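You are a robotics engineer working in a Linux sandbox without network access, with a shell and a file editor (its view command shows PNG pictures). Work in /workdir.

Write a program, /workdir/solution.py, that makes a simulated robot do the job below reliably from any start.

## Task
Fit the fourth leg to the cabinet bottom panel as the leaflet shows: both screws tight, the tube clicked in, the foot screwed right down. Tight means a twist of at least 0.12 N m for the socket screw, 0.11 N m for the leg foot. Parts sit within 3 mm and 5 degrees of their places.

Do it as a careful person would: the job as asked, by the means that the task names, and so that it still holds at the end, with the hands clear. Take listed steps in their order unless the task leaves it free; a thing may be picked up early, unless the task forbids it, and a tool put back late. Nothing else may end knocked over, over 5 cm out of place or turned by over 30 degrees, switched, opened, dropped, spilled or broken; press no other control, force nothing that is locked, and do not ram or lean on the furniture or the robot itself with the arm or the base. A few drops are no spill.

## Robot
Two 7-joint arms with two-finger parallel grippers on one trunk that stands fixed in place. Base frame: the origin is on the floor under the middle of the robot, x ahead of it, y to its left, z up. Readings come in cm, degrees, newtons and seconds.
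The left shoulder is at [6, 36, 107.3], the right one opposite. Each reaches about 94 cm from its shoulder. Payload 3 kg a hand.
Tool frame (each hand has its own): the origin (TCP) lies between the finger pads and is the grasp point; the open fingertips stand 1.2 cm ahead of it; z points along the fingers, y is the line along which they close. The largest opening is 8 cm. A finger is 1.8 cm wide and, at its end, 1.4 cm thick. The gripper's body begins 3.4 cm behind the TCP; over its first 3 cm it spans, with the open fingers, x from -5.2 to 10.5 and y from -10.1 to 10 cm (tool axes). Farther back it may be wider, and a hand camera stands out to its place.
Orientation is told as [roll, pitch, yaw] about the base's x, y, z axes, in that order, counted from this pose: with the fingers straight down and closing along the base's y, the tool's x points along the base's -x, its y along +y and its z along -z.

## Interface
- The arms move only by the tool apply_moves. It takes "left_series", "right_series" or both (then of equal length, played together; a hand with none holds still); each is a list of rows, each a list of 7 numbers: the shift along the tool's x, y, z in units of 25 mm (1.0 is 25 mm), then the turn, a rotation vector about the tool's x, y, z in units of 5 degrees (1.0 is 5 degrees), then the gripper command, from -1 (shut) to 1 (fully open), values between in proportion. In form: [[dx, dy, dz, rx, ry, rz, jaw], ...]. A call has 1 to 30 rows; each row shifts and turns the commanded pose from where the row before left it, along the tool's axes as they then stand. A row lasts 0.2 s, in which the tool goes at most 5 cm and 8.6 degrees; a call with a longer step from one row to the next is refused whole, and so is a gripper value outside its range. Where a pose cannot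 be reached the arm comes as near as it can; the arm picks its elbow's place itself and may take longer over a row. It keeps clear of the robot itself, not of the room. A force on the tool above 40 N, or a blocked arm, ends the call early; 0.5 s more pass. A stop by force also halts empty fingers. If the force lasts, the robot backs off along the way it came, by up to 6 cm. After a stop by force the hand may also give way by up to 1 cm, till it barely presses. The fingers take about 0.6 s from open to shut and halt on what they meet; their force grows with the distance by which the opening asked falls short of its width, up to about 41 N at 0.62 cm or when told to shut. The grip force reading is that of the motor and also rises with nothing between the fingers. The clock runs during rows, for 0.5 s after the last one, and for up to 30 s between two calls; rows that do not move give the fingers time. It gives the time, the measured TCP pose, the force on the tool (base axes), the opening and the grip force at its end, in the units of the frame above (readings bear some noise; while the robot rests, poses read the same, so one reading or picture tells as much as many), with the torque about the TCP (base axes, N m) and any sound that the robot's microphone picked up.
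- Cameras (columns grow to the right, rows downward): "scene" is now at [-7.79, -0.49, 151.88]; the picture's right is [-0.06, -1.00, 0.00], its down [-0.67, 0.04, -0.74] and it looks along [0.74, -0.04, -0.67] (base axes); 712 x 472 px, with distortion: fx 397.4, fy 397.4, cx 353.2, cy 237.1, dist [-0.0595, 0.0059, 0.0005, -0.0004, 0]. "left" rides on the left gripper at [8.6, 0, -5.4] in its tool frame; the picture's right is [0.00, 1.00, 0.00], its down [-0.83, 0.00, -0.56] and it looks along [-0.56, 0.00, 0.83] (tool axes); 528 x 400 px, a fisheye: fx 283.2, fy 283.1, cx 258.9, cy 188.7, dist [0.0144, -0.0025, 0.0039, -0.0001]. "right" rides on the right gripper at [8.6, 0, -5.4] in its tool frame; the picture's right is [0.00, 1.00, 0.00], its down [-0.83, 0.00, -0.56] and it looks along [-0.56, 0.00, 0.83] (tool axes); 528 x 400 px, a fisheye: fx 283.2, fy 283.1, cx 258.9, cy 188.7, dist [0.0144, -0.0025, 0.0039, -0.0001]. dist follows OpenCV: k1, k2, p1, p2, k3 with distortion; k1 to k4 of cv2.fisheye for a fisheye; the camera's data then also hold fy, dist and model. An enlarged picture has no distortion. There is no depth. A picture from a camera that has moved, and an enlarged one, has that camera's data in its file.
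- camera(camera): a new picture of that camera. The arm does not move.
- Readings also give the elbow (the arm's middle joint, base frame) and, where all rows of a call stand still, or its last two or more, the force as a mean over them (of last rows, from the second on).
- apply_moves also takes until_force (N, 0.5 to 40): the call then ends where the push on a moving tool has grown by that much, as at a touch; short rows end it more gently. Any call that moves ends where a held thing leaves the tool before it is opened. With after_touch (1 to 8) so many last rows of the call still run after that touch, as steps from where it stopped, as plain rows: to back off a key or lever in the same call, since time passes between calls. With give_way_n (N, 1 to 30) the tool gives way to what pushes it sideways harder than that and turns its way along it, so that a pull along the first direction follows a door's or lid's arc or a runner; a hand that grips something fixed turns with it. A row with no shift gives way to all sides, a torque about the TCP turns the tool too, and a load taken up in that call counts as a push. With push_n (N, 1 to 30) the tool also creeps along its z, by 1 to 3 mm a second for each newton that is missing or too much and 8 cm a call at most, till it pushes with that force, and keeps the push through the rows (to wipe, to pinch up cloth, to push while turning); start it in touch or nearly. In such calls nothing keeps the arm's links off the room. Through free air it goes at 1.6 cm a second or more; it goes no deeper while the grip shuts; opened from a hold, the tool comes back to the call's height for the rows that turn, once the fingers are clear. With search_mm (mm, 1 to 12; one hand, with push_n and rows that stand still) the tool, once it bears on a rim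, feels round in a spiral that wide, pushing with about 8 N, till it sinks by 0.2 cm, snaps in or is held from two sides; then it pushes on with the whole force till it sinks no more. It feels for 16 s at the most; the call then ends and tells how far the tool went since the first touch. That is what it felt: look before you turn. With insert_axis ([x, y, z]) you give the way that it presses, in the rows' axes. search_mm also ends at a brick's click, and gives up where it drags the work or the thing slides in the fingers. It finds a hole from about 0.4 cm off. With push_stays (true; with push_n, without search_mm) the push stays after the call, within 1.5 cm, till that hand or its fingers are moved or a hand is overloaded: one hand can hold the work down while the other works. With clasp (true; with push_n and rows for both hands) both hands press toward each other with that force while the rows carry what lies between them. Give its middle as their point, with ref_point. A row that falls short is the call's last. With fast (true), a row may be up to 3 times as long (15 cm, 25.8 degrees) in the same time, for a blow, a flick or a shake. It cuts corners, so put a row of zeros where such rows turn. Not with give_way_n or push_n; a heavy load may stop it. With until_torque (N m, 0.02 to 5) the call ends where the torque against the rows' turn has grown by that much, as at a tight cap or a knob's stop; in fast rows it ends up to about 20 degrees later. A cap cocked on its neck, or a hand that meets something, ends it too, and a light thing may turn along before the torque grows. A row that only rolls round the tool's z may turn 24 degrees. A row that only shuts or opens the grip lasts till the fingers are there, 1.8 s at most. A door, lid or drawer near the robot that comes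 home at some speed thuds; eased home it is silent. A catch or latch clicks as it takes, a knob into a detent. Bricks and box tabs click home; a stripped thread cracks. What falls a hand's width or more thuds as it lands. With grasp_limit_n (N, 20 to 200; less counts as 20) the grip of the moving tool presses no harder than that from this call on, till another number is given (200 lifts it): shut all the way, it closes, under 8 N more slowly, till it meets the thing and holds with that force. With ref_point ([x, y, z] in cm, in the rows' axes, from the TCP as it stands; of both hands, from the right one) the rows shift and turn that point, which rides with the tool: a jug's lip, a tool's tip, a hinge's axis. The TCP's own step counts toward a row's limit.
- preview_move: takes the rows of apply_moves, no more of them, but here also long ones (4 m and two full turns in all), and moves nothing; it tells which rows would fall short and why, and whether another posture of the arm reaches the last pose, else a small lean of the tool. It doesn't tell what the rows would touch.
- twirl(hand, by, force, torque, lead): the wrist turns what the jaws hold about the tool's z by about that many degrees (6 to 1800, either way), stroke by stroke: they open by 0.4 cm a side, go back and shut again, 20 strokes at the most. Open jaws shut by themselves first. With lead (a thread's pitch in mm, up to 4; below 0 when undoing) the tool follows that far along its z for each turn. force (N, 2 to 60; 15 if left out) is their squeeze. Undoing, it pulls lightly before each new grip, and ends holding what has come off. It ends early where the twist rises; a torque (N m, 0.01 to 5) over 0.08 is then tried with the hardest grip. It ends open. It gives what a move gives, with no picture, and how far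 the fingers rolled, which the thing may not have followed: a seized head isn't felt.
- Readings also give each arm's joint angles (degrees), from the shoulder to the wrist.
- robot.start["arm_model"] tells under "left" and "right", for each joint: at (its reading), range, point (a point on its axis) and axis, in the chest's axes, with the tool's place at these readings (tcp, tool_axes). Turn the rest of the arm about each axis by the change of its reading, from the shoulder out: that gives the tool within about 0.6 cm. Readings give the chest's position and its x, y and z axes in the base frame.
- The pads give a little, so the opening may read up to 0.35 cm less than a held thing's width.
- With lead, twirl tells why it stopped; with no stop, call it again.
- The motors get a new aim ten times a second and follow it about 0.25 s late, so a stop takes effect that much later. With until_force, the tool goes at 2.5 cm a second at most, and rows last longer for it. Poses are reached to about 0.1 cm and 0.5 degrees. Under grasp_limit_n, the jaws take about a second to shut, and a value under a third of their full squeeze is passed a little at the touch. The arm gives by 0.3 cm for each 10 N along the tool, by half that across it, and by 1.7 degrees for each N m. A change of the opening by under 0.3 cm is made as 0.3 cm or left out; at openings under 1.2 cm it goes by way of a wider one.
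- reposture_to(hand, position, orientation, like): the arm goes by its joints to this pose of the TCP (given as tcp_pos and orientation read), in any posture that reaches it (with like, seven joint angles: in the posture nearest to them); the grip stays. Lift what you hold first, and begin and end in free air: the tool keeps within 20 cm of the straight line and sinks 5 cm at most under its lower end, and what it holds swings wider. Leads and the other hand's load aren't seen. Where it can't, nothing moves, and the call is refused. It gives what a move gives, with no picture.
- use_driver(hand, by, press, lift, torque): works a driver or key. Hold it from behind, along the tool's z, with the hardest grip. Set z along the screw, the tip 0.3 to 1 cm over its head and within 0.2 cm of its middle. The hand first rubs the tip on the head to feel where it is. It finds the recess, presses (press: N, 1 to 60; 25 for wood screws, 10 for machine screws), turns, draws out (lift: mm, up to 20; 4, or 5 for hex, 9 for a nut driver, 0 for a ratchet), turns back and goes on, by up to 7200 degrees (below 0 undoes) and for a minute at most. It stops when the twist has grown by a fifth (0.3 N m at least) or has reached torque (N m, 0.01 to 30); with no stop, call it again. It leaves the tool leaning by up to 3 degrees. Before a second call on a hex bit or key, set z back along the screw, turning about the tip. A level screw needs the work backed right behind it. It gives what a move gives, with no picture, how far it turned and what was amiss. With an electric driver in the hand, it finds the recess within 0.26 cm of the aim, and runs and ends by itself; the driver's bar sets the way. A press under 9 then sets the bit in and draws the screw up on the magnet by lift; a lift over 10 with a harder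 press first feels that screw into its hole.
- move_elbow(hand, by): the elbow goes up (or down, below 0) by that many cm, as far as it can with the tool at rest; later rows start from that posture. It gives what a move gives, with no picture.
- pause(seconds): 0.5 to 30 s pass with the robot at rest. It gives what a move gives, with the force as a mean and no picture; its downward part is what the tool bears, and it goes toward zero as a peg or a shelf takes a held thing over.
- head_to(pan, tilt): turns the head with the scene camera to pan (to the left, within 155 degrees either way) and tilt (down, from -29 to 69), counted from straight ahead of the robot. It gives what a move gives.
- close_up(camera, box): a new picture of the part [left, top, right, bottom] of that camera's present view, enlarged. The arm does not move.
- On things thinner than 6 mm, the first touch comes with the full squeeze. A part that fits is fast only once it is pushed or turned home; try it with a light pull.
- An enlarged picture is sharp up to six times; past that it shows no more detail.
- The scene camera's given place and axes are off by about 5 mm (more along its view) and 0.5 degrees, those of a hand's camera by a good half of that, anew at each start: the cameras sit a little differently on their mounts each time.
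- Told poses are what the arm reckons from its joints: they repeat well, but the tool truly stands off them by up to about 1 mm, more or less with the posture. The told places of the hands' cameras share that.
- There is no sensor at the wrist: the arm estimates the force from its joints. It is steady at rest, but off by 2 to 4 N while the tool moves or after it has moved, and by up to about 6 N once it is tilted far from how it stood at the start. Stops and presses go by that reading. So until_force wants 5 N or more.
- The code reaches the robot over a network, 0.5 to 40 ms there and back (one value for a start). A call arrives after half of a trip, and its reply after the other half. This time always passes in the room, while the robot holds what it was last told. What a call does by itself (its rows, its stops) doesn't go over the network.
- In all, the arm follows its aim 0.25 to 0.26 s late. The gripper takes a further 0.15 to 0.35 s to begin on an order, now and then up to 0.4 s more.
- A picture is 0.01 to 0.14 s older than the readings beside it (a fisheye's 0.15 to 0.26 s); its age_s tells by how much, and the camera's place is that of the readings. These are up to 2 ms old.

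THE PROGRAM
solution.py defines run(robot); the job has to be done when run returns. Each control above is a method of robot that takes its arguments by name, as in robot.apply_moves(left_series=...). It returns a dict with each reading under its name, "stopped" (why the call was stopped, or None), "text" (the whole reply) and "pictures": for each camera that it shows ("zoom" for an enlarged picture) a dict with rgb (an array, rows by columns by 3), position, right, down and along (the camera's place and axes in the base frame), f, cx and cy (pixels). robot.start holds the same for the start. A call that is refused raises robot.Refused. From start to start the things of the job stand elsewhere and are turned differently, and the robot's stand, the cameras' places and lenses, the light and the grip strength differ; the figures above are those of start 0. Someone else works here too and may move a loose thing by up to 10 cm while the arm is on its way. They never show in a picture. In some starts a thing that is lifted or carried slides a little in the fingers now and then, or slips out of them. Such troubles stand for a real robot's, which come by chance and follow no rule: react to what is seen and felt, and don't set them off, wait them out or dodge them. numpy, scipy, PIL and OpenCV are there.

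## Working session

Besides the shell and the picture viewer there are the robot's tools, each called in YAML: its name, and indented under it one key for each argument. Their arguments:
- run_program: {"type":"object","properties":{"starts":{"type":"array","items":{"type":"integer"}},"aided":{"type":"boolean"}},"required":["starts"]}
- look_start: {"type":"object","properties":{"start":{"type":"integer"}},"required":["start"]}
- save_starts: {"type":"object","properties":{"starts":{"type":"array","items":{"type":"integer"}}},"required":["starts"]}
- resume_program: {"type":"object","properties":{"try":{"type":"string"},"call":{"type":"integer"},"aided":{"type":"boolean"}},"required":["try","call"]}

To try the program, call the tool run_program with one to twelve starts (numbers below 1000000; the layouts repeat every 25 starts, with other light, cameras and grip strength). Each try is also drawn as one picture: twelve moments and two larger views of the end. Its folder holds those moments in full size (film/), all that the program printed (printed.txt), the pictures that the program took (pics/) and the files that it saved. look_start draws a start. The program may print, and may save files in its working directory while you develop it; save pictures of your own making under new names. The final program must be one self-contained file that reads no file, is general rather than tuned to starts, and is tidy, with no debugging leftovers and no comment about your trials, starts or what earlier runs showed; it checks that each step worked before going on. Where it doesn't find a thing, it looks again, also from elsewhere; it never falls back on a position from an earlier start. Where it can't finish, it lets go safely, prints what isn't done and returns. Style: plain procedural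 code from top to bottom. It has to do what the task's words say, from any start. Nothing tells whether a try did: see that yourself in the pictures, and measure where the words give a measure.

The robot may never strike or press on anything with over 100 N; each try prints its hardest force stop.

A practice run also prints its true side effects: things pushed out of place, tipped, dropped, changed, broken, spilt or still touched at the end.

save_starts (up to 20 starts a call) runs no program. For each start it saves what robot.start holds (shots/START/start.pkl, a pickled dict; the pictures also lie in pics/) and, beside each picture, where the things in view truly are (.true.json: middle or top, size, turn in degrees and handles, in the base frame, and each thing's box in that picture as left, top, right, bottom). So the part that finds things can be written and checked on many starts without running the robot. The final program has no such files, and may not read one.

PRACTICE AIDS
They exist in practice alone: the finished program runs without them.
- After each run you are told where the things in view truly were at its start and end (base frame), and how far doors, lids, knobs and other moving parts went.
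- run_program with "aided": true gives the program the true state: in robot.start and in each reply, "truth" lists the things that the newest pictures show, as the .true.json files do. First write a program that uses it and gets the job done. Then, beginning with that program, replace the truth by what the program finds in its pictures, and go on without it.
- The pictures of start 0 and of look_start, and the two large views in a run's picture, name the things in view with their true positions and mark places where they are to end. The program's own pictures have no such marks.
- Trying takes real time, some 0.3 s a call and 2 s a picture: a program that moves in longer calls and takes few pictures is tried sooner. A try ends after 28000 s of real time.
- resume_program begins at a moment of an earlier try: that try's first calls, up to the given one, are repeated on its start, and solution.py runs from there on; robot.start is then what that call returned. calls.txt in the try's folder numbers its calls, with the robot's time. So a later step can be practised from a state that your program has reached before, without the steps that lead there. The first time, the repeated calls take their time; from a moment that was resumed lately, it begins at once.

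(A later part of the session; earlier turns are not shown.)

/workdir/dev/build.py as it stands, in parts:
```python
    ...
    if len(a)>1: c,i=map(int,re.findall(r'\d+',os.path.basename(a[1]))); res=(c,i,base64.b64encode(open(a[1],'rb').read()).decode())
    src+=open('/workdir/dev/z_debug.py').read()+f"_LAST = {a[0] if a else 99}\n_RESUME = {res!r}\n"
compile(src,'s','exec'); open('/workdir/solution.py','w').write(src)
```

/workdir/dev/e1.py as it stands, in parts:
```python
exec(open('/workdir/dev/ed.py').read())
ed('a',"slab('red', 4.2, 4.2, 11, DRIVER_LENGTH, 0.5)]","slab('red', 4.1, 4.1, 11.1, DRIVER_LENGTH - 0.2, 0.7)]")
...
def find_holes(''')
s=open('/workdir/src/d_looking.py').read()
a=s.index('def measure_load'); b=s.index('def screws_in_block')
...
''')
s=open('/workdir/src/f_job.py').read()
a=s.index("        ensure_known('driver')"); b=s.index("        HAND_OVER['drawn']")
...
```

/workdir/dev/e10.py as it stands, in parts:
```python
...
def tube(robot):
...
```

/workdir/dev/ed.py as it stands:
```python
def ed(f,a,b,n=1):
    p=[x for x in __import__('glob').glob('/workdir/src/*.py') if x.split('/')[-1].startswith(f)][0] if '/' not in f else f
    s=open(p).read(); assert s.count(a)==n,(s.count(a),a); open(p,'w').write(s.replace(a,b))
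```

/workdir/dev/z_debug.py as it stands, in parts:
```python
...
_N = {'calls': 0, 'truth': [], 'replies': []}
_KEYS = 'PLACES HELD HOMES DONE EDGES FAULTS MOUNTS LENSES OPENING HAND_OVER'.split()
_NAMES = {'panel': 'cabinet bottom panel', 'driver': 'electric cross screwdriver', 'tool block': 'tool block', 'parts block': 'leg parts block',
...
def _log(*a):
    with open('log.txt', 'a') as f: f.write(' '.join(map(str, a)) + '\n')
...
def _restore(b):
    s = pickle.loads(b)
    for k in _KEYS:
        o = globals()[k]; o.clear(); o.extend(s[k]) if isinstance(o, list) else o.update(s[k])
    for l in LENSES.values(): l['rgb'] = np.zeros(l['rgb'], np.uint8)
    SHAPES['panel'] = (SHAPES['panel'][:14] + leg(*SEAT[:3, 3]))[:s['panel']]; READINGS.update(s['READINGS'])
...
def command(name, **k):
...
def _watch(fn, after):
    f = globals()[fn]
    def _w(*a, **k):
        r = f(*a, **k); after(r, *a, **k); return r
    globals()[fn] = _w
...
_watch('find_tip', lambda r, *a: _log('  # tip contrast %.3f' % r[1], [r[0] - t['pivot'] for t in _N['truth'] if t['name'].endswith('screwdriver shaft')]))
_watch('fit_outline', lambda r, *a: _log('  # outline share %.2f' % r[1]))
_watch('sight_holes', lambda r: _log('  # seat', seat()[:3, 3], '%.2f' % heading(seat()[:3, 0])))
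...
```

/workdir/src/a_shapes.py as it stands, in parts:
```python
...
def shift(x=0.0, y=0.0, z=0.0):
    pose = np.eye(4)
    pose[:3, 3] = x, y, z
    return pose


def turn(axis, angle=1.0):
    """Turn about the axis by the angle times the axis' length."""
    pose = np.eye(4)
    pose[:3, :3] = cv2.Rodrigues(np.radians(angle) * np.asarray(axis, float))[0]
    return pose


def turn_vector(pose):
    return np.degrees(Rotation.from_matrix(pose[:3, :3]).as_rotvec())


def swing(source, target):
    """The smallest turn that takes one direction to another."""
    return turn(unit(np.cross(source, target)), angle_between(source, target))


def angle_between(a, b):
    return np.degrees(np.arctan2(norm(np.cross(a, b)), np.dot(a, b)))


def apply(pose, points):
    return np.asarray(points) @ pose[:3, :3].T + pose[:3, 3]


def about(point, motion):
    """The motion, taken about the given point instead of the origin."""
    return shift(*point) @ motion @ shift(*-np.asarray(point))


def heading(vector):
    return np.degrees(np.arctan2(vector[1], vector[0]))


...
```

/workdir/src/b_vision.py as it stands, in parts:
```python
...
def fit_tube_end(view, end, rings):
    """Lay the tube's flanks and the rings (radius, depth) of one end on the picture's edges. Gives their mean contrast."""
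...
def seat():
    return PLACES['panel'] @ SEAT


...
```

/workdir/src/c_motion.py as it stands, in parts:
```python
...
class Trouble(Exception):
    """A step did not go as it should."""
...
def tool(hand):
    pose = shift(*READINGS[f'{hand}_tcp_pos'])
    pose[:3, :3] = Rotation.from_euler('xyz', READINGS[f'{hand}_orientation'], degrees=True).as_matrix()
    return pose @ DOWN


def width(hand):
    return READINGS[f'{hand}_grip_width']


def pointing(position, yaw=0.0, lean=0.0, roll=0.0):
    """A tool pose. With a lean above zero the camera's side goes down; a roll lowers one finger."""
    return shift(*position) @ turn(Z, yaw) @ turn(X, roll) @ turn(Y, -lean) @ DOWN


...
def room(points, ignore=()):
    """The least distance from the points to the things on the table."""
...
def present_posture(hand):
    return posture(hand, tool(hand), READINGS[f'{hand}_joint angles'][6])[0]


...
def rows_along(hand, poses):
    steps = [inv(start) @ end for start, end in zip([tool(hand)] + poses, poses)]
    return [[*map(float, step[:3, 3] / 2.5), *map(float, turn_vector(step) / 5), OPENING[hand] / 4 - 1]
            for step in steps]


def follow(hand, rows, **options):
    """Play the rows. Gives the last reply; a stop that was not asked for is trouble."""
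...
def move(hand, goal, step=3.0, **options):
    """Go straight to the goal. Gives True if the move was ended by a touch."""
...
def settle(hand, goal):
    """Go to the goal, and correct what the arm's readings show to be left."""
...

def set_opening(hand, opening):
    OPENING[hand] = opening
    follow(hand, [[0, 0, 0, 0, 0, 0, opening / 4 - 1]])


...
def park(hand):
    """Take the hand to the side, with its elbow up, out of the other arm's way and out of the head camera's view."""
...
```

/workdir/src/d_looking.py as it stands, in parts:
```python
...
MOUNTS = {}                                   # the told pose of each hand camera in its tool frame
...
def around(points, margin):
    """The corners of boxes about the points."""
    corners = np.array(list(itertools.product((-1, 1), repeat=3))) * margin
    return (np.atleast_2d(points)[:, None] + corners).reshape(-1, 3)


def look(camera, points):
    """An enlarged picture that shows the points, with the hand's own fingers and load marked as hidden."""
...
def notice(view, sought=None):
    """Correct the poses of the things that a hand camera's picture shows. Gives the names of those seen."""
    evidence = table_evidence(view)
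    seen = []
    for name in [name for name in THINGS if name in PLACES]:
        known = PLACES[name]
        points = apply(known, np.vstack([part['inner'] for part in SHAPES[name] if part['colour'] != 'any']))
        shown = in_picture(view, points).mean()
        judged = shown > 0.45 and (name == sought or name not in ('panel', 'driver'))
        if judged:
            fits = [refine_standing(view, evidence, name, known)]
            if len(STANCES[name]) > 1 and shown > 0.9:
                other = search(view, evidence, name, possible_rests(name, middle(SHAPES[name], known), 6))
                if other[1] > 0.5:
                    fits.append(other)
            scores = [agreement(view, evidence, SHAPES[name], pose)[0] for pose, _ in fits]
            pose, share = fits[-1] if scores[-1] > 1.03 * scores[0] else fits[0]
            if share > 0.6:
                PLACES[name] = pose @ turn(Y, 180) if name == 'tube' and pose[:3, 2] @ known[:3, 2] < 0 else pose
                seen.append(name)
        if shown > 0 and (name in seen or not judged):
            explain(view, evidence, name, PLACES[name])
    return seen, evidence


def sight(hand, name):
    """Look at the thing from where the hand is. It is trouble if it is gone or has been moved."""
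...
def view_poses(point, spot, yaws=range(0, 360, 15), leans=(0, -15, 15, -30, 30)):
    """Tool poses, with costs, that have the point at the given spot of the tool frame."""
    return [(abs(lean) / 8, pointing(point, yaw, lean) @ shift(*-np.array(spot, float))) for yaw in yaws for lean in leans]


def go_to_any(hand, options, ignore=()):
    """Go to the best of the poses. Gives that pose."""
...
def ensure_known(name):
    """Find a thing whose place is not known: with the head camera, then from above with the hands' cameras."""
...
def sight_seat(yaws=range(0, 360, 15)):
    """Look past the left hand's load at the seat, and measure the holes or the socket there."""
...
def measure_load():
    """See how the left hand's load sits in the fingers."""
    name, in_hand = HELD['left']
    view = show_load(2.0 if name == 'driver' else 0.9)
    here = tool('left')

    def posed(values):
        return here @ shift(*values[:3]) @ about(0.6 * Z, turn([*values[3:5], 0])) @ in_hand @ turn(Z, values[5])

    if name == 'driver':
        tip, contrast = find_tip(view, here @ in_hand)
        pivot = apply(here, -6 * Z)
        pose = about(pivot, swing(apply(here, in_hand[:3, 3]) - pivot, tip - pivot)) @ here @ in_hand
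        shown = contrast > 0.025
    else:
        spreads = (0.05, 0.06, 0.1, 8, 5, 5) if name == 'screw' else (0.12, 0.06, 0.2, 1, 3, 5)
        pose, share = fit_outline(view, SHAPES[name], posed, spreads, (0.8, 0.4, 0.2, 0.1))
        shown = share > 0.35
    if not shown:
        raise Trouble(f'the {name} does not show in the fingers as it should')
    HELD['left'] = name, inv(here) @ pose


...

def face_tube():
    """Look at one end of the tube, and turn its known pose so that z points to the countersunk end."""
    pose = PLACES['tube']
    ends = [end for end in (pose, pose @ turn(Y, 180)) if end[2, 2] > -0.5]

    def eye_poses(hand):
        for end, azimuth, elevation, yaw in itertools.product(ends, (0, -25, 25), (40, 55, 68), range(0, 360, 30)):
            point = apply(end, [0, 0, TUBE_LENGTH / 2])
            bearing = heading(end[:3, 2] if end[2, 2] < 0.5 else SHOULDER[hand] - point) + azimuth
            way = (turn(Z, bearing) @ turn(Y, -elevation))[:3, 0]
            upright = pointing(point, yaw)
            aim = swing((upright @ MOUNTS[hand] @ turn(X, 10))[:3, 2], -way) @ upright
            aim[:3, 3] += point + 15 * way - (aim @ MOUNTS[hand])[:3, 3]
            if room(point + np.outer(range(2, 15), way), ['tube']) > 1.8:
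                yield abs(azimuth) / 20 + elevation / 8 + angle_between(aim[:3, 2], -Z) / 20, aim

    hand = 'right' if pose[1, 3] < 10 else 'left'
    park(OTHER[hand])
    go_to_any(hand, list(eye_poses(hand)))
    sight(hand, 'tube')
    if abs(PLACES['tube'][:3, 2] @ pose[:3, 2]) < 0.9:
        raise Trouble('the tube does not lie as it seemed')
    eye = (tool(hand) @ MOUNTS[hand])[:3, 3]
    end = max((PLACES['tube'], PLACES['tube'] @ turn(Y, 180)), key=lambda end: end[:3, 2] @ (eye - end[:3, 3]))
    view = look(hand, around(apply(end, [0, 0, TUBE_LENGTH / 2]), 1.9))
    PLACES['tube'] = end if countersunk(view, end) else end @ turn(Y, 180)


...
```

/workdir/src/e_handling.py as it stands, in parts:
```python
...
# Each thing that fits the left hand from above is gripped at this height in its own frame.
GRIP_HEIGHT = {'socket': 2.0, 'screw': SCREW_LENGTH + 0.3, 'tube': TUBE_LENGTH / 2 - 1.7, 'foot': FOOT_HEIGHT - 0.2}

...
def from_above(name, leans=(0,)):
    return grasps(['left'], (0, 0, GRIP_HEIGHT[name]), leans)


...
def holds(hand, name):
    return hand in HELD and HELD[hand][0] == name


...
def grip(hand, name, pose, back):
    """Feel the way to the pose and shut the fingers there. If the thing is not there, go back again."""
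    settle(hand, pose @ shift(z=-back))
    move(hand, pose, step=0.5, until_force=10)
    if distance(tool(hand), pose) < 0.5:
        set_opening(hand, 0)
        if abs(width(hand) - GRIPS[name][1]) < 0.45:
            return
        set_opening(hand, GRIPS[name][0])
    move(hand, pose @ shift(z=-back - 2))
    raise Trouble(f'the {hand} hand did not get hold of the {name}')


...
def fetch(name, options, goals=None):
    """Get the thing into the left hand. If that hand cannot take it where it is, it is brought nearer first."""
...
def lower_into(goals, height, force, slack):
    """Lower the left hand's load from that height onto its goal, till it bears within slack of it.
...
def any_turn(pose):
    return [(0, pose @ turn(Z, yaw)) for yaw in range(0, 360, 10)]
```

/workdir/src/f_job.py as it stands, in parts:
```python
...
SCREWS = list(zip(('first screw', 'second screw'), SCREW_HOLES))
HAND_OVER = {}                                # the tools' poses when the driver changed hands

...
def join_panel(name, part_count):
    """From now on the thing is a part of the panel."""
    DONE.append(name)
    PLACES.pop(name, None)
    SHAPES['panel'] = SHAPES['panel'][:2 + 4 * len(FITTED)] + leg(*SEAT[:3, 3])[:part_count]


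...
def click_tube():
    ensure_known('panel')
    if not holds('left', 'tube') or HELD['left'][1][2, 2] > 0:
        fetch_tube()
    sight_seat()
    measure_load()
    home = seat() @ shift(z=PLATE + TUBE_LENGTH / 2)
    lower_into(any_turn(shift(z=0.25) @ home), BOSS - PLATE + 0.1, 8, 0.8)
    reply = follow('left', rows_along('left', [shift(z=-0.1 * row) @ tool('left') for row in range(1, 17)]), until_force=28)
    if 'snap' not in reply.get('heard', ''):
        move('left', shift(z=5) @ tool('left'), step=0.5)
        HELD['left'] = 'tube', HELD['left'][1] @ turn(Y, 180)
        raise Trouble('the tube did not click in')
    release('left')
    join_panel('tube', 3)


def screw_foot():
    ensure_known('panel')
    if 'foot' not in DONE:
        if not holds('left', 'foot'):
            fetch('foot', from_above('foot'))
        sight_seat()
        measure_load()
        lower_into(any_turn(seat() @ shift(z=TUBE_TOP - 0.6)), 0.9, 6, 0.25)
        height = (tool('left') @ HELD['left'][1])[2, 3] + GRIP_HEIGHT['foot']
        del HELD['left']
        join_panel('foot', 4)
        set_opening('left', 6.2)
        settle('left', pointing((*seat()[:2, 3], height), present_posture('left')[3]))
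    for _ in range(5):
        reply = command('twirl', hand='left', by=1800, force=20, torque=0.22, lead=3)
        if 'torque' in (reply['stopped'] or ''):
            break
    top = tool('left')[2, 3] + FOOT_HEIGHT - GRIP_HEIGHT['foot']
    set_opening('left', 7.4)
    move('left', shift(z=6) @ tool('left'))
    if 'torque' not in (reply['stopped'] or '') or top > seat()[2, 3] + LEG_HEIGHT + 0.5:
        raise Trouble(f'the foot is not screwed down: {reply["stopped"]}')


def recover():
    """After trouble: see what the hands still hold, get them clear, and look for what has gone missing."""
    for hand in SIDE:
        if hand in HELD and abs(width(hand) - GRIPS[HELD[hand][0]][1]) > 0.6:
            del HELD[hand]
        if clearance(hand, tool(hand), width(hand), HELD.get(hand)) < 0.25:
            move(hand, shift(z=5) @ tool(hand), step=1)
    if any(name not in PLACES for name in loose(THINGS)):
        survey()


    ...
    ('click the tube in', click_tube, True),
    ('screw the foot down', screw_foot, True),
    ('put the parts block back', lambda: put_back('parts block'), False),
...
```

View /workdir/my/a.png

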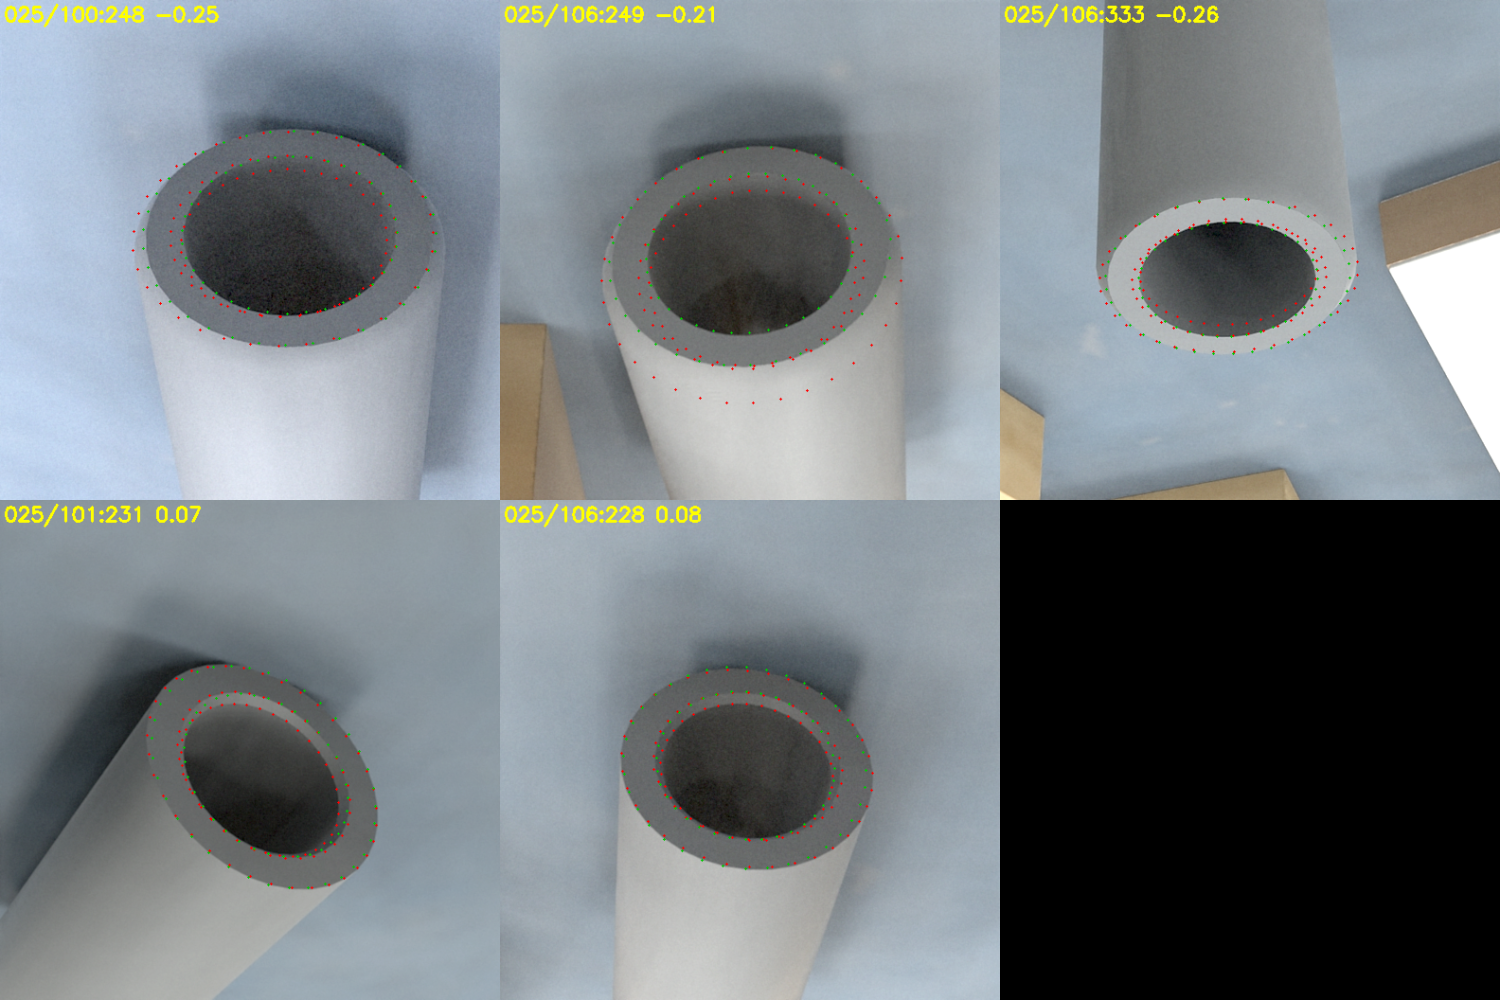

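```bash
cd /workdir; ls dev runs | tr '\n' ' '; echo; cat dev/x1.py; echo ------; cat dev/x2.py; for r in runs/026_start101 runs/027_start101; do echo == $r; cut -c1-200 $r/printed.txt | head -60; done; grep -n "twirl" runs/025_start101/log.txt | cut -c1-260
```

```text
dev: b.sh build.py data.py e1.py e10.py e11.py e12.py e13.py e14.py e2.py e3.py e4.py e5.py e6.py e7.py e8.py e9.py ed.py ik.py lg.sh lib.py lib0.py m1.py mock.py ortho.py p1.py plot.py sheet.py t1.py t2.py t3.py t4.py t5.py t6.py t7.py t8.py t9.py tr.py v1.py v2.py v2b.py v3.py worlds.pkl x1.py x2.py z_debug.py zs.py  runs: 003_start0 004_start2 005_start2 006_start2 007_start2 008_start2 009_start2 010_start6 011_start6 012_start6 013_start6 014_start6 015_start6 016_start6 017_start6 018_start6 019_start6 020_start6 021_start25 021_start26 021_start27 021_start28 021_start29 021_start30 021_start31 021_start32 021_start33 021_start34 021_start35 021_start36 022_start37 022_start38 022_start39 022_start40 022_start41 022_start42 022_start43 022_start44 022_start45 022_start46 022_start47 022_start48 023_start102 023_start104 023_start106 023_start110 024_start100 024_start101 024_start103 024_start104 024_start105 024_start106 024_start107 024_start108 025_start100 025_start101 025_start103 025_start106 025_start107 025_start109 026_start101 027_start101 
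import numpy as np
def run(robot):
    def mv(rows,tag='',**k):
        r=robot.apply_moves(left_series=rows,**k)
        if tag:
            t={x['name']:x for x in r['truth']}
            print(tag,r['left_tcp_pos'],r['left_orientation'][2],'F',r['left_force'],'M',r['left_moment'][2],'w',r['left_grip_width'],r.get('heard',''),(r['stopped'] or '')[:70],
              [(t[n]['centre'],t[n]['yaw']) for n in ('leg foot','leg tube','leg socket') if n in t])
        return r
    robot.camera(camera='left')
    op=6.3/4-1
    def roll(a,jaw,step=20,lead=0.3):
        n=int(np.ceil(abs(a)/step)); return [[0,0,a/n/360*lead/2.5*(jaw<0),0,0,a/n/5,jaw]]*n
    for i in range(3):
        mv(roll(-150,op)); mv([[0]*6+[-1]],'shut',grasp_limit_n=20)
        if i<2: mv(roll(150,-1),'rolled',until_torque=0.12); mv([[0]*6+[op]])
    mv(roll(60,-1),'60',until_torque=0.12)
    r=mv(roll(60,-1,2),'slow',until_torque=0.12)
    for i in range(5): mv(roll(1,-1,.5)+[[0]*6+[-1]]*2,'+1')
    mv([[0]*6+[op]],'open'); mv([[0]*6+[-1]],'hard',grasp_limit_n=200)
    for i in range(4): mv(roll(3,-1,1)+[[0]*6+[-1]]*2,'+3')
    mv(roll(15,-1,15)+[[0]*6+[-1]]*2,'+15')
    for i in range(4): mv([[0,0,-0.15/2.5,0,0,0,-1]]+[[0]*6+[-1]]*2,'pull')
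------
import numpy as np
def run(robot):
    def mv(rows,tag='',**k):
        r=robot.apply_moves(left_series=rows,**k)
        if tag:
            t={x['name']:x for x in r['truth']}
            print(tag,r['left_tcp_pos'],r['left_orientation'][2],'F',r['left_force'],'M',r['left_moment'][2],'w',r['left_grip_width'],r.get('heard',''),(r['stopped'] or '')[:70],
              [(t[n]['centre'],t[n]['yaw']) for n in ('leg foot','leg tube','leg socket') if n in t])
        return r
    robot.camera(camera='left')
    op=6.3/4-1
    def roll(a,jaw,step=20,lead=0.3):
        n=int(np.ceil(abs(a)/step)); return [[0,0,a/n/360*lead/2.5*(jaw<0),0,0,a/n/5,jaw]]*n
    for i in range(3):
        mv(roll(-150,op)); mv([[0]*6+[-1]],'',grasp_limit_n=20)
        if i<2: mv(roll(150,-1)); mv([[0]*6+[op]])
    mv(roll(60,-1))
    still=[[0]*6+[-1]]*2
    for a in (10,6,4,4,3,3,2,2,2,2,1,1,1,1,1,1,1,1,1,1):
        r=mv(roll(a,-1,1)+still); m=robot.pause(seconds=.5)
        o=mv([[0]*6+[5.6/4-1]]); m2=robot.pause(seconds=.5)
        t={x['name']:x for x in o['truth']}
        print(a,m['left_orientation'][2],m2['left_orientation'][2],'M',r['left_moment'][2],m['left_moment'][2],m2['left_moment'][2],'diff %.2f'%(m['left_moment'][2]-m2['left_moment'][2]),r.get('heard',''),[t[n]['yaw'] for n in ('leg foot','leg tube','leg socket')],t['leg tube']['centre'])
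        if 'pop' in r.get('heard',''): break
        mv([[0]*6+[-1]])
== runs/026_start101
shut [70.53, 5.46, 86.45] -80.7 F [1.2, -2.7, -0.5] M 0.04 w 5.12   [([70.5, 5.5, 84.5], -59.0), ([70.5, 5.5, 80.2], -46.0), ([70.5, 5.5, 76.7], -91.0)]
rolled [70.55, 5.5, 86.35] 129.2 F [0.4, -1.6, 0.2] M 0.19 w 5.12  stopped in row 8 (left hand): the torque grew by the amount asked; the [([70.6, 5.5, 84.4], 150.0), ([70.5, 5.5, 80.2], -46.0), ([70.
shut [70.55, 5.45, 86.33] -80.5 F [1.6, -0.4, 0.0] M 0.14 w 5.12   [([70.6, 5.5, 84.4], 150.0), ([70.5, 5.5, 80.2], -46.0), ([70.5, 5.5, 76.7], -91.0)]
rolled [70.52, 5.46, 86.19] 129.4 F [1.6, 0.2, -1.0] M 0.19 w 5.12   [([70.5, 5.5, 84.2], 0.0), ([70.5, 5.5, 80.2], -46.0), ([70.5, 5.5, 76.7], -91.0)]
shut [70.53, 5.45, 86.22] -80.7 F [0.8, 1.5, -0.9] M -0.03 w 5.09   [([70.5, 5.5, 84.2], 0.0), ([70.5, 5.5, 80.2], -46.0), ([70.5, 5.5, 76.7], -91.0)]
60 [70.52, 5.46, 86.18] -140.7 F [1.0, -2.1, 2.8] M -0.05 w 5.09   [([70.5, 5.5, 84.2], -60.0), ([70.5, 5.5, 80.2], -46.0), ([70.5, 5.5, 76.7], -91.0)]
slow [70.52, 5.45, 86.16] -159.9 F [0.5, -1.1, 0.9] M 0.09 w 5.09  stopped in row 11 (left hand): the torque grew by the amount asked; th [([70.5, 5.5, 84.2], -79.0), ([70.5, 5.5, 80.2], -46.0), ([70.
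+1 [70.52, 5.45, 86.16] -160.5 F [0.3, -0.9, 1.1] M 0.29 w 5.09   [([70.5, 5.5, 84.2], -80.0), ([70.5, 5.5, 80.2], -46.0), ([70.5, 5.5, 76.7], -91.0)]
+1 [70.52, 5.45, 86.16] -161.4 F [0.9, -1.8, 0.7] M 0.3 w 5.09   [([70.5, 5.5, 84.2], -80.0), ([70.5, 5.5, 80.2], -46.0), ([70.5, 5.5, 76.7], -91.0)]
+1 [70.52, 5.45, 86.16] -162.5 F [1.0, -1.9, 1.1] M 0.29 w 5.09   [([70.5, 5.5, 84.2], -82.0), ([70.5, 5.5, 80.2], -46.0), ([70.5, 5.5, 76.7], -91.0)]
+1 [70.52, 5.45, 86.16] -163.3 F [0.2, -0.9, 0.9] M 0.36 w 5.09   [([70.5, 5.5, 84.2], -82.0), ([70.5, 5.5, 80.2], -46.0), ([70.5, 5.5, 76.7], -91.0)]
+1 [70.52, 5.45, 86.16] -164.5 F [0.5, -1.7, 0.0] M 0.41 w 5.09   [([70.5, 5.5, 84.2], -84.0), ([70.5, 5.5, 80.2], -46.0), ([70.5, 5.5, 76.7], -91.0)]
open [70.52, 5.45, 86.16] -164.5 F [0.6, -1.6, 0.1] M 0.31 w 6.29   [([70.5, 5.5, 84.2], -83.0), ([70.5, 5.5, 80.2], -46.0), ([70.5, 5.5, 76.7], -91.0)]
hard [70.52, 5.45, 86.16] -164.5 F [0.6, -1.6, 0.1] M 0.32 w 5.06   [([70.5, 5.5, 84.2], -83.0), ([70.5, 5.5, 80.2], -46.0), ([70.5, 5.5, 76.7], -91.0)]
+3 [70.52, 5.46, 86.16] -167.3 F [0.7, -1.8, 0.0] M 0.31 w 5.06   [([70.5, 5.5, 84.2], -86.0), ([70.5, 5.5, 80.2], -46.0), ([70.5, 5.5, 76.7], -91.0)]
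+3 [70.52, 5.46, 86.15] -170.4 F [-0.4, -0.9, 0.2] M 0.3 w 5.06   [([70.5, 5.5, 84.2], -89.0), ([70.5, 5.5, 80.2], -46.0), ([70.5, 5.5, 76.7], -91.0)]
+3 [70.52, 5.46, 86.15] -173.3 F [0.7, -0.5, 0.5] M 0.21 w 5.06   [([70.5, 5.5, 84.2], -92.0), ([70.5, 5.5, 80.2], -46.0), ([70.5, 5.5, 76.7], -91.0)]
+3 [70.52, 5.46, 86.15] -176.3 F [0.3, -0.5, 0.5] M 0.28 w 5.06   [([70.5, 5.5, 84.2], -95.0), ([70.5, 5.5, 80.2], -46.0), ([70.5, 5.5, 76.7], -91.0)]
+15 [70.5, 5.45, 86.14] 168.3 F [-0.3, -0.5, -0.8] M 0.14 w 5.06 pop  [([70.5, 5.5, 84.2], -110.0), ([70.5, 5.5, 80.1], -56.0), ([70.5, 5.5, 76.7], -91.0)]
pull [70.51, 5.46, 86.28] 168.4 F [2.5, -0.4, 1.1] M 0.07 w 5.06   [([70.5, 5.5, 84.3], -110.0), ([70.5, 5.5, 80.3], -56.0), ([70.5, 5.5, 76.7], -91.0)]
pull [70.53, 5.44, 86.46] 168.4 F [0.5, 0.0, -0.7] M -0.03 w 5.06   [([70.5, 5.5, 84.5], -110.0), ([70.5, 5.5, 80.4], -56.0), ([70.5, 5.5, 76.7], -91.0)]
pull [70.52, 5.45, 86.61] 168.4 F [0.3, 0.3, -1.1] M -0.1 w 5.06   [([70.5, 5.5, 84.6], -110.0), ([70.5, 5.5, 80.6], -56.0), ([70.5, 5.5, 76.7], -91.0)]
pull [70.54, 5.45, 86.75] 168.4 F [0.6, -0.1, -1.6] M -0.09 w 5.06   [([70.6, 5.5, 84.8], -110.0), ([70.6, 5.5, 80.7], -56.0), ([70.5, 5.5, 76.7], -91.0)]
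== runs/027_start101
10 -150.5 -150.5 M 0.04 0.04 0.04 diff 0.00  [-69.0, -46.0, -91.0] [70.6, 5.5, 80.2]
6 -156.3 -156.8 M 0.06 0.07 0.02 diff 0.05  [-75.0, -46.0, -91.0] [70.6, 5.5, 80.2]
4 -160.5 -160.5 M 0.07 0.07 0.0 diff 0.07  [-79.0, -46.0, -91.0] [70.6, 5.5, 80.2]
4 -164.1 -164.6 M 0.14 0.14 0.03 diff 0.11  [-83.0, -46.0, -91.0] [70.6, 5.5, 80.2]
3 -167.1 -167.6 M 0.27 0.27 0.16 diff 0.11  [-86.0, -46.0, -91.0] [70.6, 5.5, 80.2]
3 -170.4 -170.4 M 0.27 0.27 0.16 diff 0.11  [-88.0, -46.0, -91.0] [70.6, 5.5, 80.2]
2 -172.3 -172.6 M 0.3 0.3 0.13 diff 0.17  [-90.0, -46.0, -91.0] [70.6, 5.5, 80.2]
2 -174.2 -174.7 M 0.24 0.23 0.06 diff 0.17  [-92.0, -46.0, -91.0] [70.6, 5.5, 80.2]
2 -176.5 -176.5 M 0.22 0.21 0.06 diff 0.15  [-94.0, -46.0, -91.0] [70.6, 5.5, 80.2]
2 -178.3 -178.8 M 0.29 0.29 0.1 diff 0.19  [-96.0, -46.0, -91.0] [70.6, 5.5, 80.2]
1 -179.1 -179.6 M 0.27 0.25 0.11 diff 0.14  [-96.0, -46.0, -91.0] [70.6, 5.5, 80.2]
1 179.8 179.3 M 0.24 0.24 0.06 diff 0.18  [-97.0, -46.0, -91.0] [70.6, 5.5, 80.2]
1 178.9 178.4 M 0.26 0.26 0.09 diff 0.17  [-97.0, -46.0, -91.0] [70.6, 5.5, 80.2]
1 178.0 177.5 M 0.26 0.26 0.05 diff 0.21  [-97.0, -46.0, -91.0] [70.6, 5.5, 80.2]
1 176.8 176.3 M 0.25 0.24 0.05 diff 0.19  [-98.0, -46.0, -91.0] [70.6, 5.5, 80.2]
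1 175.9 175.4 M 0.22 0.21 -0.02 diff 0.23  [-98.0, -46.0, -91.0] [70.6, 5.5, 80.2]
1 174.7 174.2 M 0.21 0.2 0.0 diff 0.20  [-99.0, -46.0, -91.0] [70.6, 5.5, 80.2]
1 173.9 173.4 M 0.2 0.23 0.03 diff 0.20  [-99.0, -46.0, -91.0] [70.6, 5.5, 80.2]
1 173.1 172.2 M 0.55 0.55 0.06 diff 0.49  [-99.0, -46.0, -91.0] [70.6, 5.5, 80.2]
1 172.1 171.6 M 0.35 0.36 0.06 diff 0.30  [-99.0, -46.0, -91.0] [70.6, 5.5, 80.2]
296:335 t540 screw_foot twirl L [70.58  5.47 86.46] [  0   0 129] F[1 0 1] w6.49 j[  37  -34   57 -188] |fingers rolled: 1040.0
297:336 t585 screw_foot twirl L [70.49  5.43 86.29] [  1   0 -34] F[ 1 -1  0] w5.1 j[ 4 -4 51 -6] |stopped: it has come off its thread and is still held |heard: pop |fingers rolled: 398.0
298:337 t649 screw_foot twirl L [70.46  5.55 86.32] [  0   0 125] F[ 0 -2  1] w6.48 j[  40  -37   57 -191] |fingers rolled: 1100.0
299:338 t713 screw_foot twirl L [70.47  5.5  86.31] [ -1   0 125] F[ 0 -2  0] w6.48 j[  40  -37   57 -190] |fingers rolled: 900.0
300:339 t776 screw_foot twirl L [70.45  5.53 86.33] [  0   1 124] F[ 0 -1 -1] w6.48 j[  40  -37   57 -191] |fingers rolled: 900.0
304:342 t784 screw_foot twirl L [70.4   5.48 92.32] [  0   0 124] F[ 0 -2 -1] w0.0 j[  43  -34   62 -193] |stopped: the jaws are shut, and hold nothing
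305:343 t786 screw_foot twirl L [70.4   5.48 92.32] [  0   0 124] F[ 0 -2 -1] w0.0 j[  43  -34   62 -193] |stopped: the jaws are shut, and hold nothing
306:344 t788 screw_foot twirl L [70.4   5.48 92.32] [  0   0 124] F[ 0 -2 -1] w0.0 j[  43  -34   62 -193] |stopped: the jaws are shut, and hold nothing
307:345 t790 screw_foot twirl L [70.4   5.48 92.32] [  0   0 124] F[ 0 -2 -1] w0.0 j[  43  -34   62 -193] |stopped: the jaws are shut, and hold nothing
308:346 t792 screw_foot twirl L [70.4   5.48 92.32] [  0   0 124] F[ 0 -2 -1] w0.0 j[  43  -34   62 -193] |stopped: the jaws are shut, and hold nothing
312:349 t799 screw_foot twirl L [70.42  5.52 98.29] [  0   0 124] F[ 0 -2  1] w0.0 j[  45  -31   68 -194] |stopped: the jaws are shut, and hold nothing
313:350 t801 screw_foot twirl L [70.42  5.52 98.29] [  0   0 124] F[ 0 -2  1] w0.0 j[  45  -31   68 -194] |stopped: the jaws are shut, and hold nothing
314:351 t803 screw_foot twirl L [70.42  5.52 98.29] [  0   0 124] F[ 0 -2  1] w0.0 j[  45  -31   68 -194] |stopped: the jaws are shut, and hold nothing
315:352 t805 screw_foot twirl L [70.42  5.52 98.29] [  0   0 124] F[ 0 -2  1] w0.0 j[  45  -31   68 -194] |stopped: the jaws are shut, and hold nothing
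316:353 t807 screw_foot twirl L [70.42  5.52 98.29] [  0   0 124] F[ 0 -2  1] w0.0 j[  45  -31   68 -194] |stopped: the jaws are shut, and hold nothing
320:356 t815 screw_foot twirl L [ 70.39   5.49 104.29] [  0   0 124] F[0 0 1] w0.0 j[  47  -29   74 -196] |stopped: the jaws are shut, and hold nothing
321:357 t817 screw_foot twirl L [ 70.39   5.49 104.29] [  0   0 124] F[0 0 1] w0.0 j[  47  -29   74 -196] |stopped: the jaws are shut, and hold nothing
322:358 t819 screw_foot twirl L [ 70.39   5.49 104.29] [  0   0 124] F[0 0 1] w0.0 j[  47  -29   74 -196] |stopped: the jaws are shut, and hold nothing
323:359 t821 screw_foot twirl L [ 70.39   5.49 104.29] [  0   0 124] F[0 0 1] w0.0 j[  47  -29   74 -196] |stopped: the jaws are shut, and hold nothing
324:360 t823 screw_foot twirl L [ 70.39   5.49 104.29] [  0   0 124] F[0 0 1] w0.0 j[  47  -29   74 -196] |stopped: the jaws are shut, and hold nothing
328:363 t830 screw_foot twirl L [ 70.4    5.47 110.29] [  0   0 124] F[ 0 -2  0] w0.0 j[  48  -27   82 -197] |stopped: the jaws are shut, and hold nothing
329:364 t832 screw_foot twirl L [ 70.4    5.47 110.29] [  0   0 124] F[ 0 -2  0] w0.0 j[  48  -27   82 -197] |stopped: the jaws are shut, and hold nothing
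330:365 t834 screw_foot twirl L [ 70.4    5.47 110.29] [  0   0 124] F[ 0 -2  0] w0.0 j[  48  -27   82 -197] |stopped: the jaws are shut, and hold nothing
331:366 t836 screw_foot twirl L [ 70.4    5.47 110.29] [  0   0 124] F[ 0 -2  1] w0.0 j[  48  -27   82 -197] |stopped: the jaws are shut, and hold nothing
332:367 t838 screw_foot twirl L [ 70.4    5.47 110.29] [  0   0 124] F[ 0 -2  0] w0.0 j[  48  -27   82 -197] |stopped: the jaws are shut, and hold nothing
```

```bash
cd /workdir; cat > dev/p1.py <<'E'
exec(open('/workdir/dev/ed.py').read())
s=open('/workdir/src/d_looking.py').read()
i=s.index('def face_tube():')
s=s[:i]+'''def end_views(hand):
    """Tool poses, with costs, from which the camera has a free view of an end of the tube."""
    ends = [end for end in (PLACES['tube'], PLACES['tube'] @ turn(Y, 180)) if end[2, 2] > -0.5]
    for end, azimuth, elevation, yaw in itertools.product(ends, (0, -25, 25), (40, 55, 68), range(0, 360, 30)):
        point = apply(end, [0, 0, TUBE_LENGTH / 2])
        bearing = heading(end[:3, 2] if end[2, 2] < 0.5 else SHOULDER[hand] - point) + azimuth
        way = (turn(Z, bearing) @ turn(Y, -elevation))[:3, 0]
        upright = pointing(point, yaw)
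        aim = swing((upright @ MOUNTS[hand] @ turn(X, 10))[:3, 2], -way) @ upright
        aim[:3, 3] += point + 15 * way - (aim @ MOUNTS[hand])[:3, 3]
        if room(point + np.outer(range(2, 15), way), ['tube']) > 1.8:
            yield abs(azimuth) / 20 + elevation / 8 + angle_between(aim[:3, 2], -Z) / 20, aim


def face_tube():
    """Look at one end of the tube, and turn its known pose so that z points to the countersunk end."""
    for _ in range(3):
        axis = PLACES['tube'][:3, 2]
        hand = 'right' if PLACES['tube'][1, 3] < 10 else 'left'
        park(OTHER[hand])
        go_to_any(hand, list(end_views(hand)))
        sight(hand, 'tube')
        if abs(PLACES['tube'][:3, 2] @ axis) > 0.9:
            break
    else:
        raise Trouble('the tube does not lie as it seemed')
    eye = (tool(hand) @ MOUNTS[hand])[:3, 3]
    pose = max((PLACES['tube'], PLACES['tube'] @ turn(Y, 180)), key=lambda pose: pose[:3, 2] @ (eye - pose[:3, 3]))
    end = pose @ shift(z=TUBE_LENGTH / 2)
    view = look(hand, around(end[:3, 3], 1.9))
    countersunk = fit_tube_end(view, end, COUNTERSUNK_END) > fit_tube_end(view, end, CHAMFERED_END) - 0.06
    PLACES['tube'] = pose if countersunk else pose @ turn(Y, 180)
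'''
open('/workdir/src/d_looking.py','w').write(s)
ed('d','''                if other[1] > 0.5:
                    fits.append(other)''','''                if other[1] > 0.4:
                    fits.append(other)''')
ed('d','''            if share > 0.6:
''','''            if share > (0.45 if name == 'tube' else 0.6):
''')
ed('d','''        shown = share > 0.35
''','''        shown = share > 0.35
        if name == 'screw':
            # Its hole sets a leaning screw straight, so the hand need only make up for half of the lean.
            pose = about(pose[:3, 3], turn(turn_vector(swing(pose[:3, 2], -here[:3, 2])), 0.5)) @ pose
''')
ed('e',"'screw': SCREW_LENGTH + 0.3,","'screw': SCREW_LENGTH + 0.4,")
ed('c','''def set_opening(hand, opening):
    OPENING[hand] = opening
    follow(hand, [[0, 0, 0, 0, 0, 0, opening / 4 - 1]])
''','''def set_opening(hand, opening, **options):
    OPENING[hand] = opening
    return follow(hand, [[0, 0, 0, 0, 0, 0, opening / 4 - 1]], **options)
''')
ed('e','''        set_opening(hand, 0)
        if abs''','''        set_opening(hand, 0, grasp_limit_n=20 if name == 'screw' else 200)
        if abs''')
ed('f',"BOSS - PLATE + 0.1, 8, 0.8)","BOSS - PLATE + 0.1, 16, 0.8)")
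s=open('/workdir/src/f_job.py').read()
i=s.index('def screw_foot():'); j=s.index('def recover():')
s=s[:i]+'''def set_foot():
    """Stand the foot on the start of its thread."""
    ensure_known('panel')
    if not holds('left', 'foot'):
        fetch('foot', from_above('foot'))
    sight_seat()
    measure_load()
    lower_into(any_turn(seat() @ shift(z=LEG_HEIGHT - FOOT_HEIGHT + FOOT_TURN * PITCH / 360)), 0.9, 6, 0.25)
    del HELD['left']
    set_opening('left', 6.2)
    join_panel('foot', 4)


def come_to_foot():
    """Bring the open fingers about the foot, with the tool on the leg's axis."""
    height = LEG_HEIGHT - FOOT_HEIGHT + GRIP_HEIGHT['foot'] + (FOOT_TURN - sum(FOOT_TURNS)) * PITCH / 360
    point = apply(seat(), height * Z)
    if norm(tool('left')[:3, 3] - point) > 1:
        OPENING['left'] = GRIPS['foot'][0]
        sight_seat()
        go_to_any('left', view_poses(point, (0, 0, 6), leans=(0,)))
        point = apply(seat(), height * Z)
    settle('left', pointing(point, present_posture('left')[3]))


def twist_foot(angle):
    """Turn the foot slowly by a small angle and let go. Gives the twist that the wrist lost in letting go."""
    end = tool('left')
    move('left', end @ turn(Z, -angle))
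    set_opening('left', 0, grasp_limit_n=20)
    if abs(width('left') - GRIPS['foot'][1]) > 0.45:
        raise Trouble('the left hand did not get hold of the foot')
    poses = [end @ turn(Z, -left) for left in np.linspace(angle, 0, int(angle / 1.5) + 2)[1:]]
    held = follow('left', rows_along('left', poses + [end] * 2))['left_moment'][2]
    FOOT_TURNS.append(angle)
    return held - set_opening('left', 5.8)['left_moment'][2]


def screw_foot():
    """Twirl the foot most of the way. Then go on in small steps, as a hard knock at the end would twist the tube out."""
    ensure_known('panel')
    come_to_foot()
    for _ in range(4):
        if (rest := FOOT_TURN - 55 - sum(FOOT_TURNS)) > 10:
            FOOT_TURNS.append(command('twirl', hand='left', by=min(rest, 800), force=20, lead=10 * PITCH)['fingers rolled'])
    set_opening('left', 5.8)
    move('left', tool('left') @ turn(Z, READINGS['left_joint angles'][6] + 120) if READINGS['left_joint angles'][6] < -120 else tool('left'))
    twists = [0.0]
    while len(twists) < 40 and np.mean(twists[-2:]) < FOOT_TWIST and twists[-1] < FOOT_TWIST + 0.06:
        twists.append(twist_foot(np.clip((FOOT_TWIST + 0.02 - twists[-1]) * 85, 2, 15)))
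    set_opening('left', GRIPS['foot'][0])
    move('left', shift(z=6) @ tool('left'))
    if len(twists) == 40 or sum(FOOT_TURNS) < FOOT_TURN - 120:
        raise Trouble('the foot is not screwed right down')


'''+s[j:]
open('/workdir/src/f_job.py','w').write(s)
ed('f','''HAND_OVER = {} ''','''PITCH, FOOT_TURN = 0.3, 1440                  # the foot's thread, and the turn from its start to its end
FOOT_TWIST = 0.16                             # N m
FOOT_TURNS = []                               # the turns that the foot has been given
HAND_OVER = {} ''')
ed('f','''    ('screw the foot down',''','''    ('stand the foot on its thread', set_foot, True),
    ('screw the foot down',''')
s=open('/workdir/dev/z_debug.py').read()
s=s.replace("OPENING HAND_OVER'.split()","OPENING HAND_OVER FOOT_TURNS'.split()").replace("o.extend(s[k]) if","o.extend(s.get(k, [])) if")
s=s.replace("_watch('fit_outline'","_watch('fit_tube_end', lambda r, *a: _log('  # tube end %.3f' % r))\n_watch('twist_foot', lambda r, a: _log('  # twist %.1f %.3f' % (a, r), sum(FOOT_TURNS)))\n_watch('fit_outline'")
open('/workdir/dev/z_debug.py','w').write(s)
E
python3 dev/p1.py; cat dev/build.py; ls runs/025_start101/*.pkl; grep -n "screw_foot" runs/025_start101/log.txt | head -40 | tail -12 | cut -c1-200
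```

```text
"""build.py [last step count] [state pickle]  -> solution.py with harness;  build.py final -> clean"""
import sys,glob,base64,re,os
src=''.join(open(f).read() for f in sorted(glob.glob('/workdir/src/[a-f]_*.py')))
a=sys.argv[1:]
if a!=['final']:
    res=None
    if len(a)>1: c,i=map(int,re.findall(r'\d+',os.path.basename(a[1]))); res=(c,i,base64.b64encode(open(a[1],'rb').read()).decode())
    src+=open('/workdir/dev/z_debug.py').read()+f"_LAST = {a[0] if a else 99}\n_RESUME = {res!r}\n"
compile(src,'s','exec'); open('/workdir/solution.py','w').write(src)
runs/025_start101/replies.pkl
runs/025_start101/state_11_1.pkl
runs/025_start101/state_11_2.pkl
runs/025_start101/state_121_5.pkl
runs/025_start101/state_138_6.pkl
runs/025_start101/state_196_7.pkl
runs/025_start101/state_225_8.pkl
runs/025_start101/state_27_3.pkl
runs/025_start101/state_291_9.pkl
runs/025_start101/state_2_0.pkl
runs/025_start101/state_369_10.pkl
runs/025_start101/state_369_11.pkl
runs/025_start101/state_369_12.pkl
runs/025_start101/state_52_4.pkl
295:334 t474 screw_foot>settle>move  L [70.55  5.48 87.19] [  0   0 -90] F[ 2 -3  2] w6.24 j[ -2   1  52 -66]
296:335 t540 screw_foot twirl L [70.58  5.47 86.46] [  0   0 129] F[1 0 1] w6.49 j[  37  -34   57 -188] |fingers rolled: 1040.0
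297:336 t585 screw_foot twirl L [70.49  5.43 86.29] [  1   0 -34] F[ 1 -1  0] w5.1 j[ 4 -4 51 -6] |stopped: it has come off its thread and is still held |heard: pop |fingers rolled: 398.0
298:337 t649 screw_foot twirl L [70.46  5.55 86.32] [  0   0 125] F[ 0 -2  1] w6.48 j[  40  -37   57 -191] |fingers rolled: 1100.0
299:338 t713 screw_foot twirl L [70.47  5.5  86.31] [ -1   0 125] F[ 0 -2  0] w6.48 j[  40  -37   57 -190] |fingers rolled: 900.0
300:339 t776 screw_foot twirl L [70.45  5.53 86.33] [  0   1 124] F[ 0 -1 -1] w6.48 j[  40  -37   57 -191] |fingers rolled: 900.0
301:340 t778 screw_foot>set_opening  L [70.45  5.53 86.33] [  0   1 124] F[ 0 -1 -1] w7.38 j[  40  -37   57 -191]
302:341 t779 screw_foot>move  L [70.42  5.5  92.36] [  0   1 124] F[ 1  0 -1] w7.38 j[  43  -34   62 -193]
304:342 t784 screw_foot twirl L [70.4   5.48 92.32] [  0   0 124] F[ 0 -2 -1] w0.0 j[  43  -34   62 -193] |stopped: the jaws are shut, and hold nothing
305:343 t786 screw_foot twirl L [70.4   5.48 92.32] [  0   0 124] F[ 0 -2 -1] w0.0 j[  43  -34   62 -193] |stopped: the jaws are shut, and hold nothing
306:344 t788 screw_foot twirl L [70.4   5.48 92.32] [  0   0 124] F[ 0 -2 -1] w0.0 j[  43  -34   62 -193] |stopped: the jaws are shut, and hold nothing
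307:345 t790 screw_foot twirl L [70.4   5.48 92.32] [  0   0 124] F[ 0 -2 -1] w0.0 j[  43  -34   62 -193] |stopped: the jaws are shut, and hold nothing
```

```bash
cd /workdir; cat > dev/p1.py <<'E'
exec(open('/workdir/dev/ed.py').read())
s=open('/workdir/src/f_job.py').read()
i=s.index('def come_to_foot():'); j=s.index('def recover():')
s=s[:i]+'''def come_to_foot():
    """Bring the open fingers about the foot, with the tool on the leg's axis. Gives the tool's pose."""
    height = LEG_HEIGHT - FOOT_HEIGHT + GRIP_HEIGHT['foot'] + max(FOOT_TURN - sum(FOOT_TURNS), 0) * PITCH / 360
    if norm(tool('left')[:3, 3] - apply(seat(), height * Z)) > 1:
        OPENING['left'] = GRIPS['foot'][0]
        sight_seat()
        go_to_any('left', view_poses(apply(seat(), height * Z), (0, 0, 6), leans=(0,)))
    unwind = np.clip(-90 - READINGS['left_joint angles'][6], 0, 90)
    pose = pointing(apply(seat(), height * Z), present_posture('left')[3] + unwind)
    settle('left', pose)
    return pose


def twist_foot(pose, angle):
    """Turn the foot slowly by a small angle and let go. Gives the twist that the wrist lost in letting go."""
    move('left', pose @ turn(Z, -angle))
    set_opening('left', 0, grasp_limit_n=20)
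    if abs(width('left') - GRIPS['foot'][1]) > 0.45:
        raise Trouble('the left hand did not get hold of the foot')
    poses = [pose @ turn(Z, -rest) for rest in np.linspace(angle, 0, int(angle / 1.5) + 2)[1:]]
    held = follow('left', rows_along('left', poses + [pose] * 2))['left_moment'][2]
    FOOT_TURNS.append(angle)
    return held - set_opening('left', 5.9)['left_moment'][2]


def screw_foot():
    """Twirl the foot most of the way. Then go on in small steps, as a knock at the end would twist the tube out."""
    ensure_known('panel')
    come_to_foot()
    for _ in range(4):
        if (rest := FOOT_TURN - 55 - sum(FOOT_TURNS)) > 10:
            reply = command('twirl', hand='left', by=min(rest, 800), force=20, lead=10 * PITCH)
            FOOT_TURNS.append(reply['fingers rolled'])
    set_opening('left', 5.9)
    pose = come_to_foot()
    twists = [0.0]
    while len(twists) < 40 and np.mean(twists[-2:]) < FOOT_TWIST and twists[-1] < FOOT_TWIST + 0.06:
        twists.append(twist_foot(pose, np.clip((FOOT_TWIST + 0.02 - twists[-1]) * 85, 2, 15)))
    set_opening('left', GRIPS['foot'][0])
    move('left', shift(z=6) @ pose)
    if len(twists) == 40 or sum(FOOT_TURNS) < FOOT_TURN - 120:
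        raise Trouble('the foot is not screwed right down')


'''+s[j:]
open('/workdir/src/f_job.py','w').write(s)
s=open('/workdir/dev/z_debug.py').read()
s=s.replace("lambda r, a: _log('  # twist","lambda r, p, a: _log('  # twist")
open('/workdir/dev/z_debug.py','w').write(s)
E
python3 dev/p1.py; python3 dev/build.py 99
```

```text
(no output)
```

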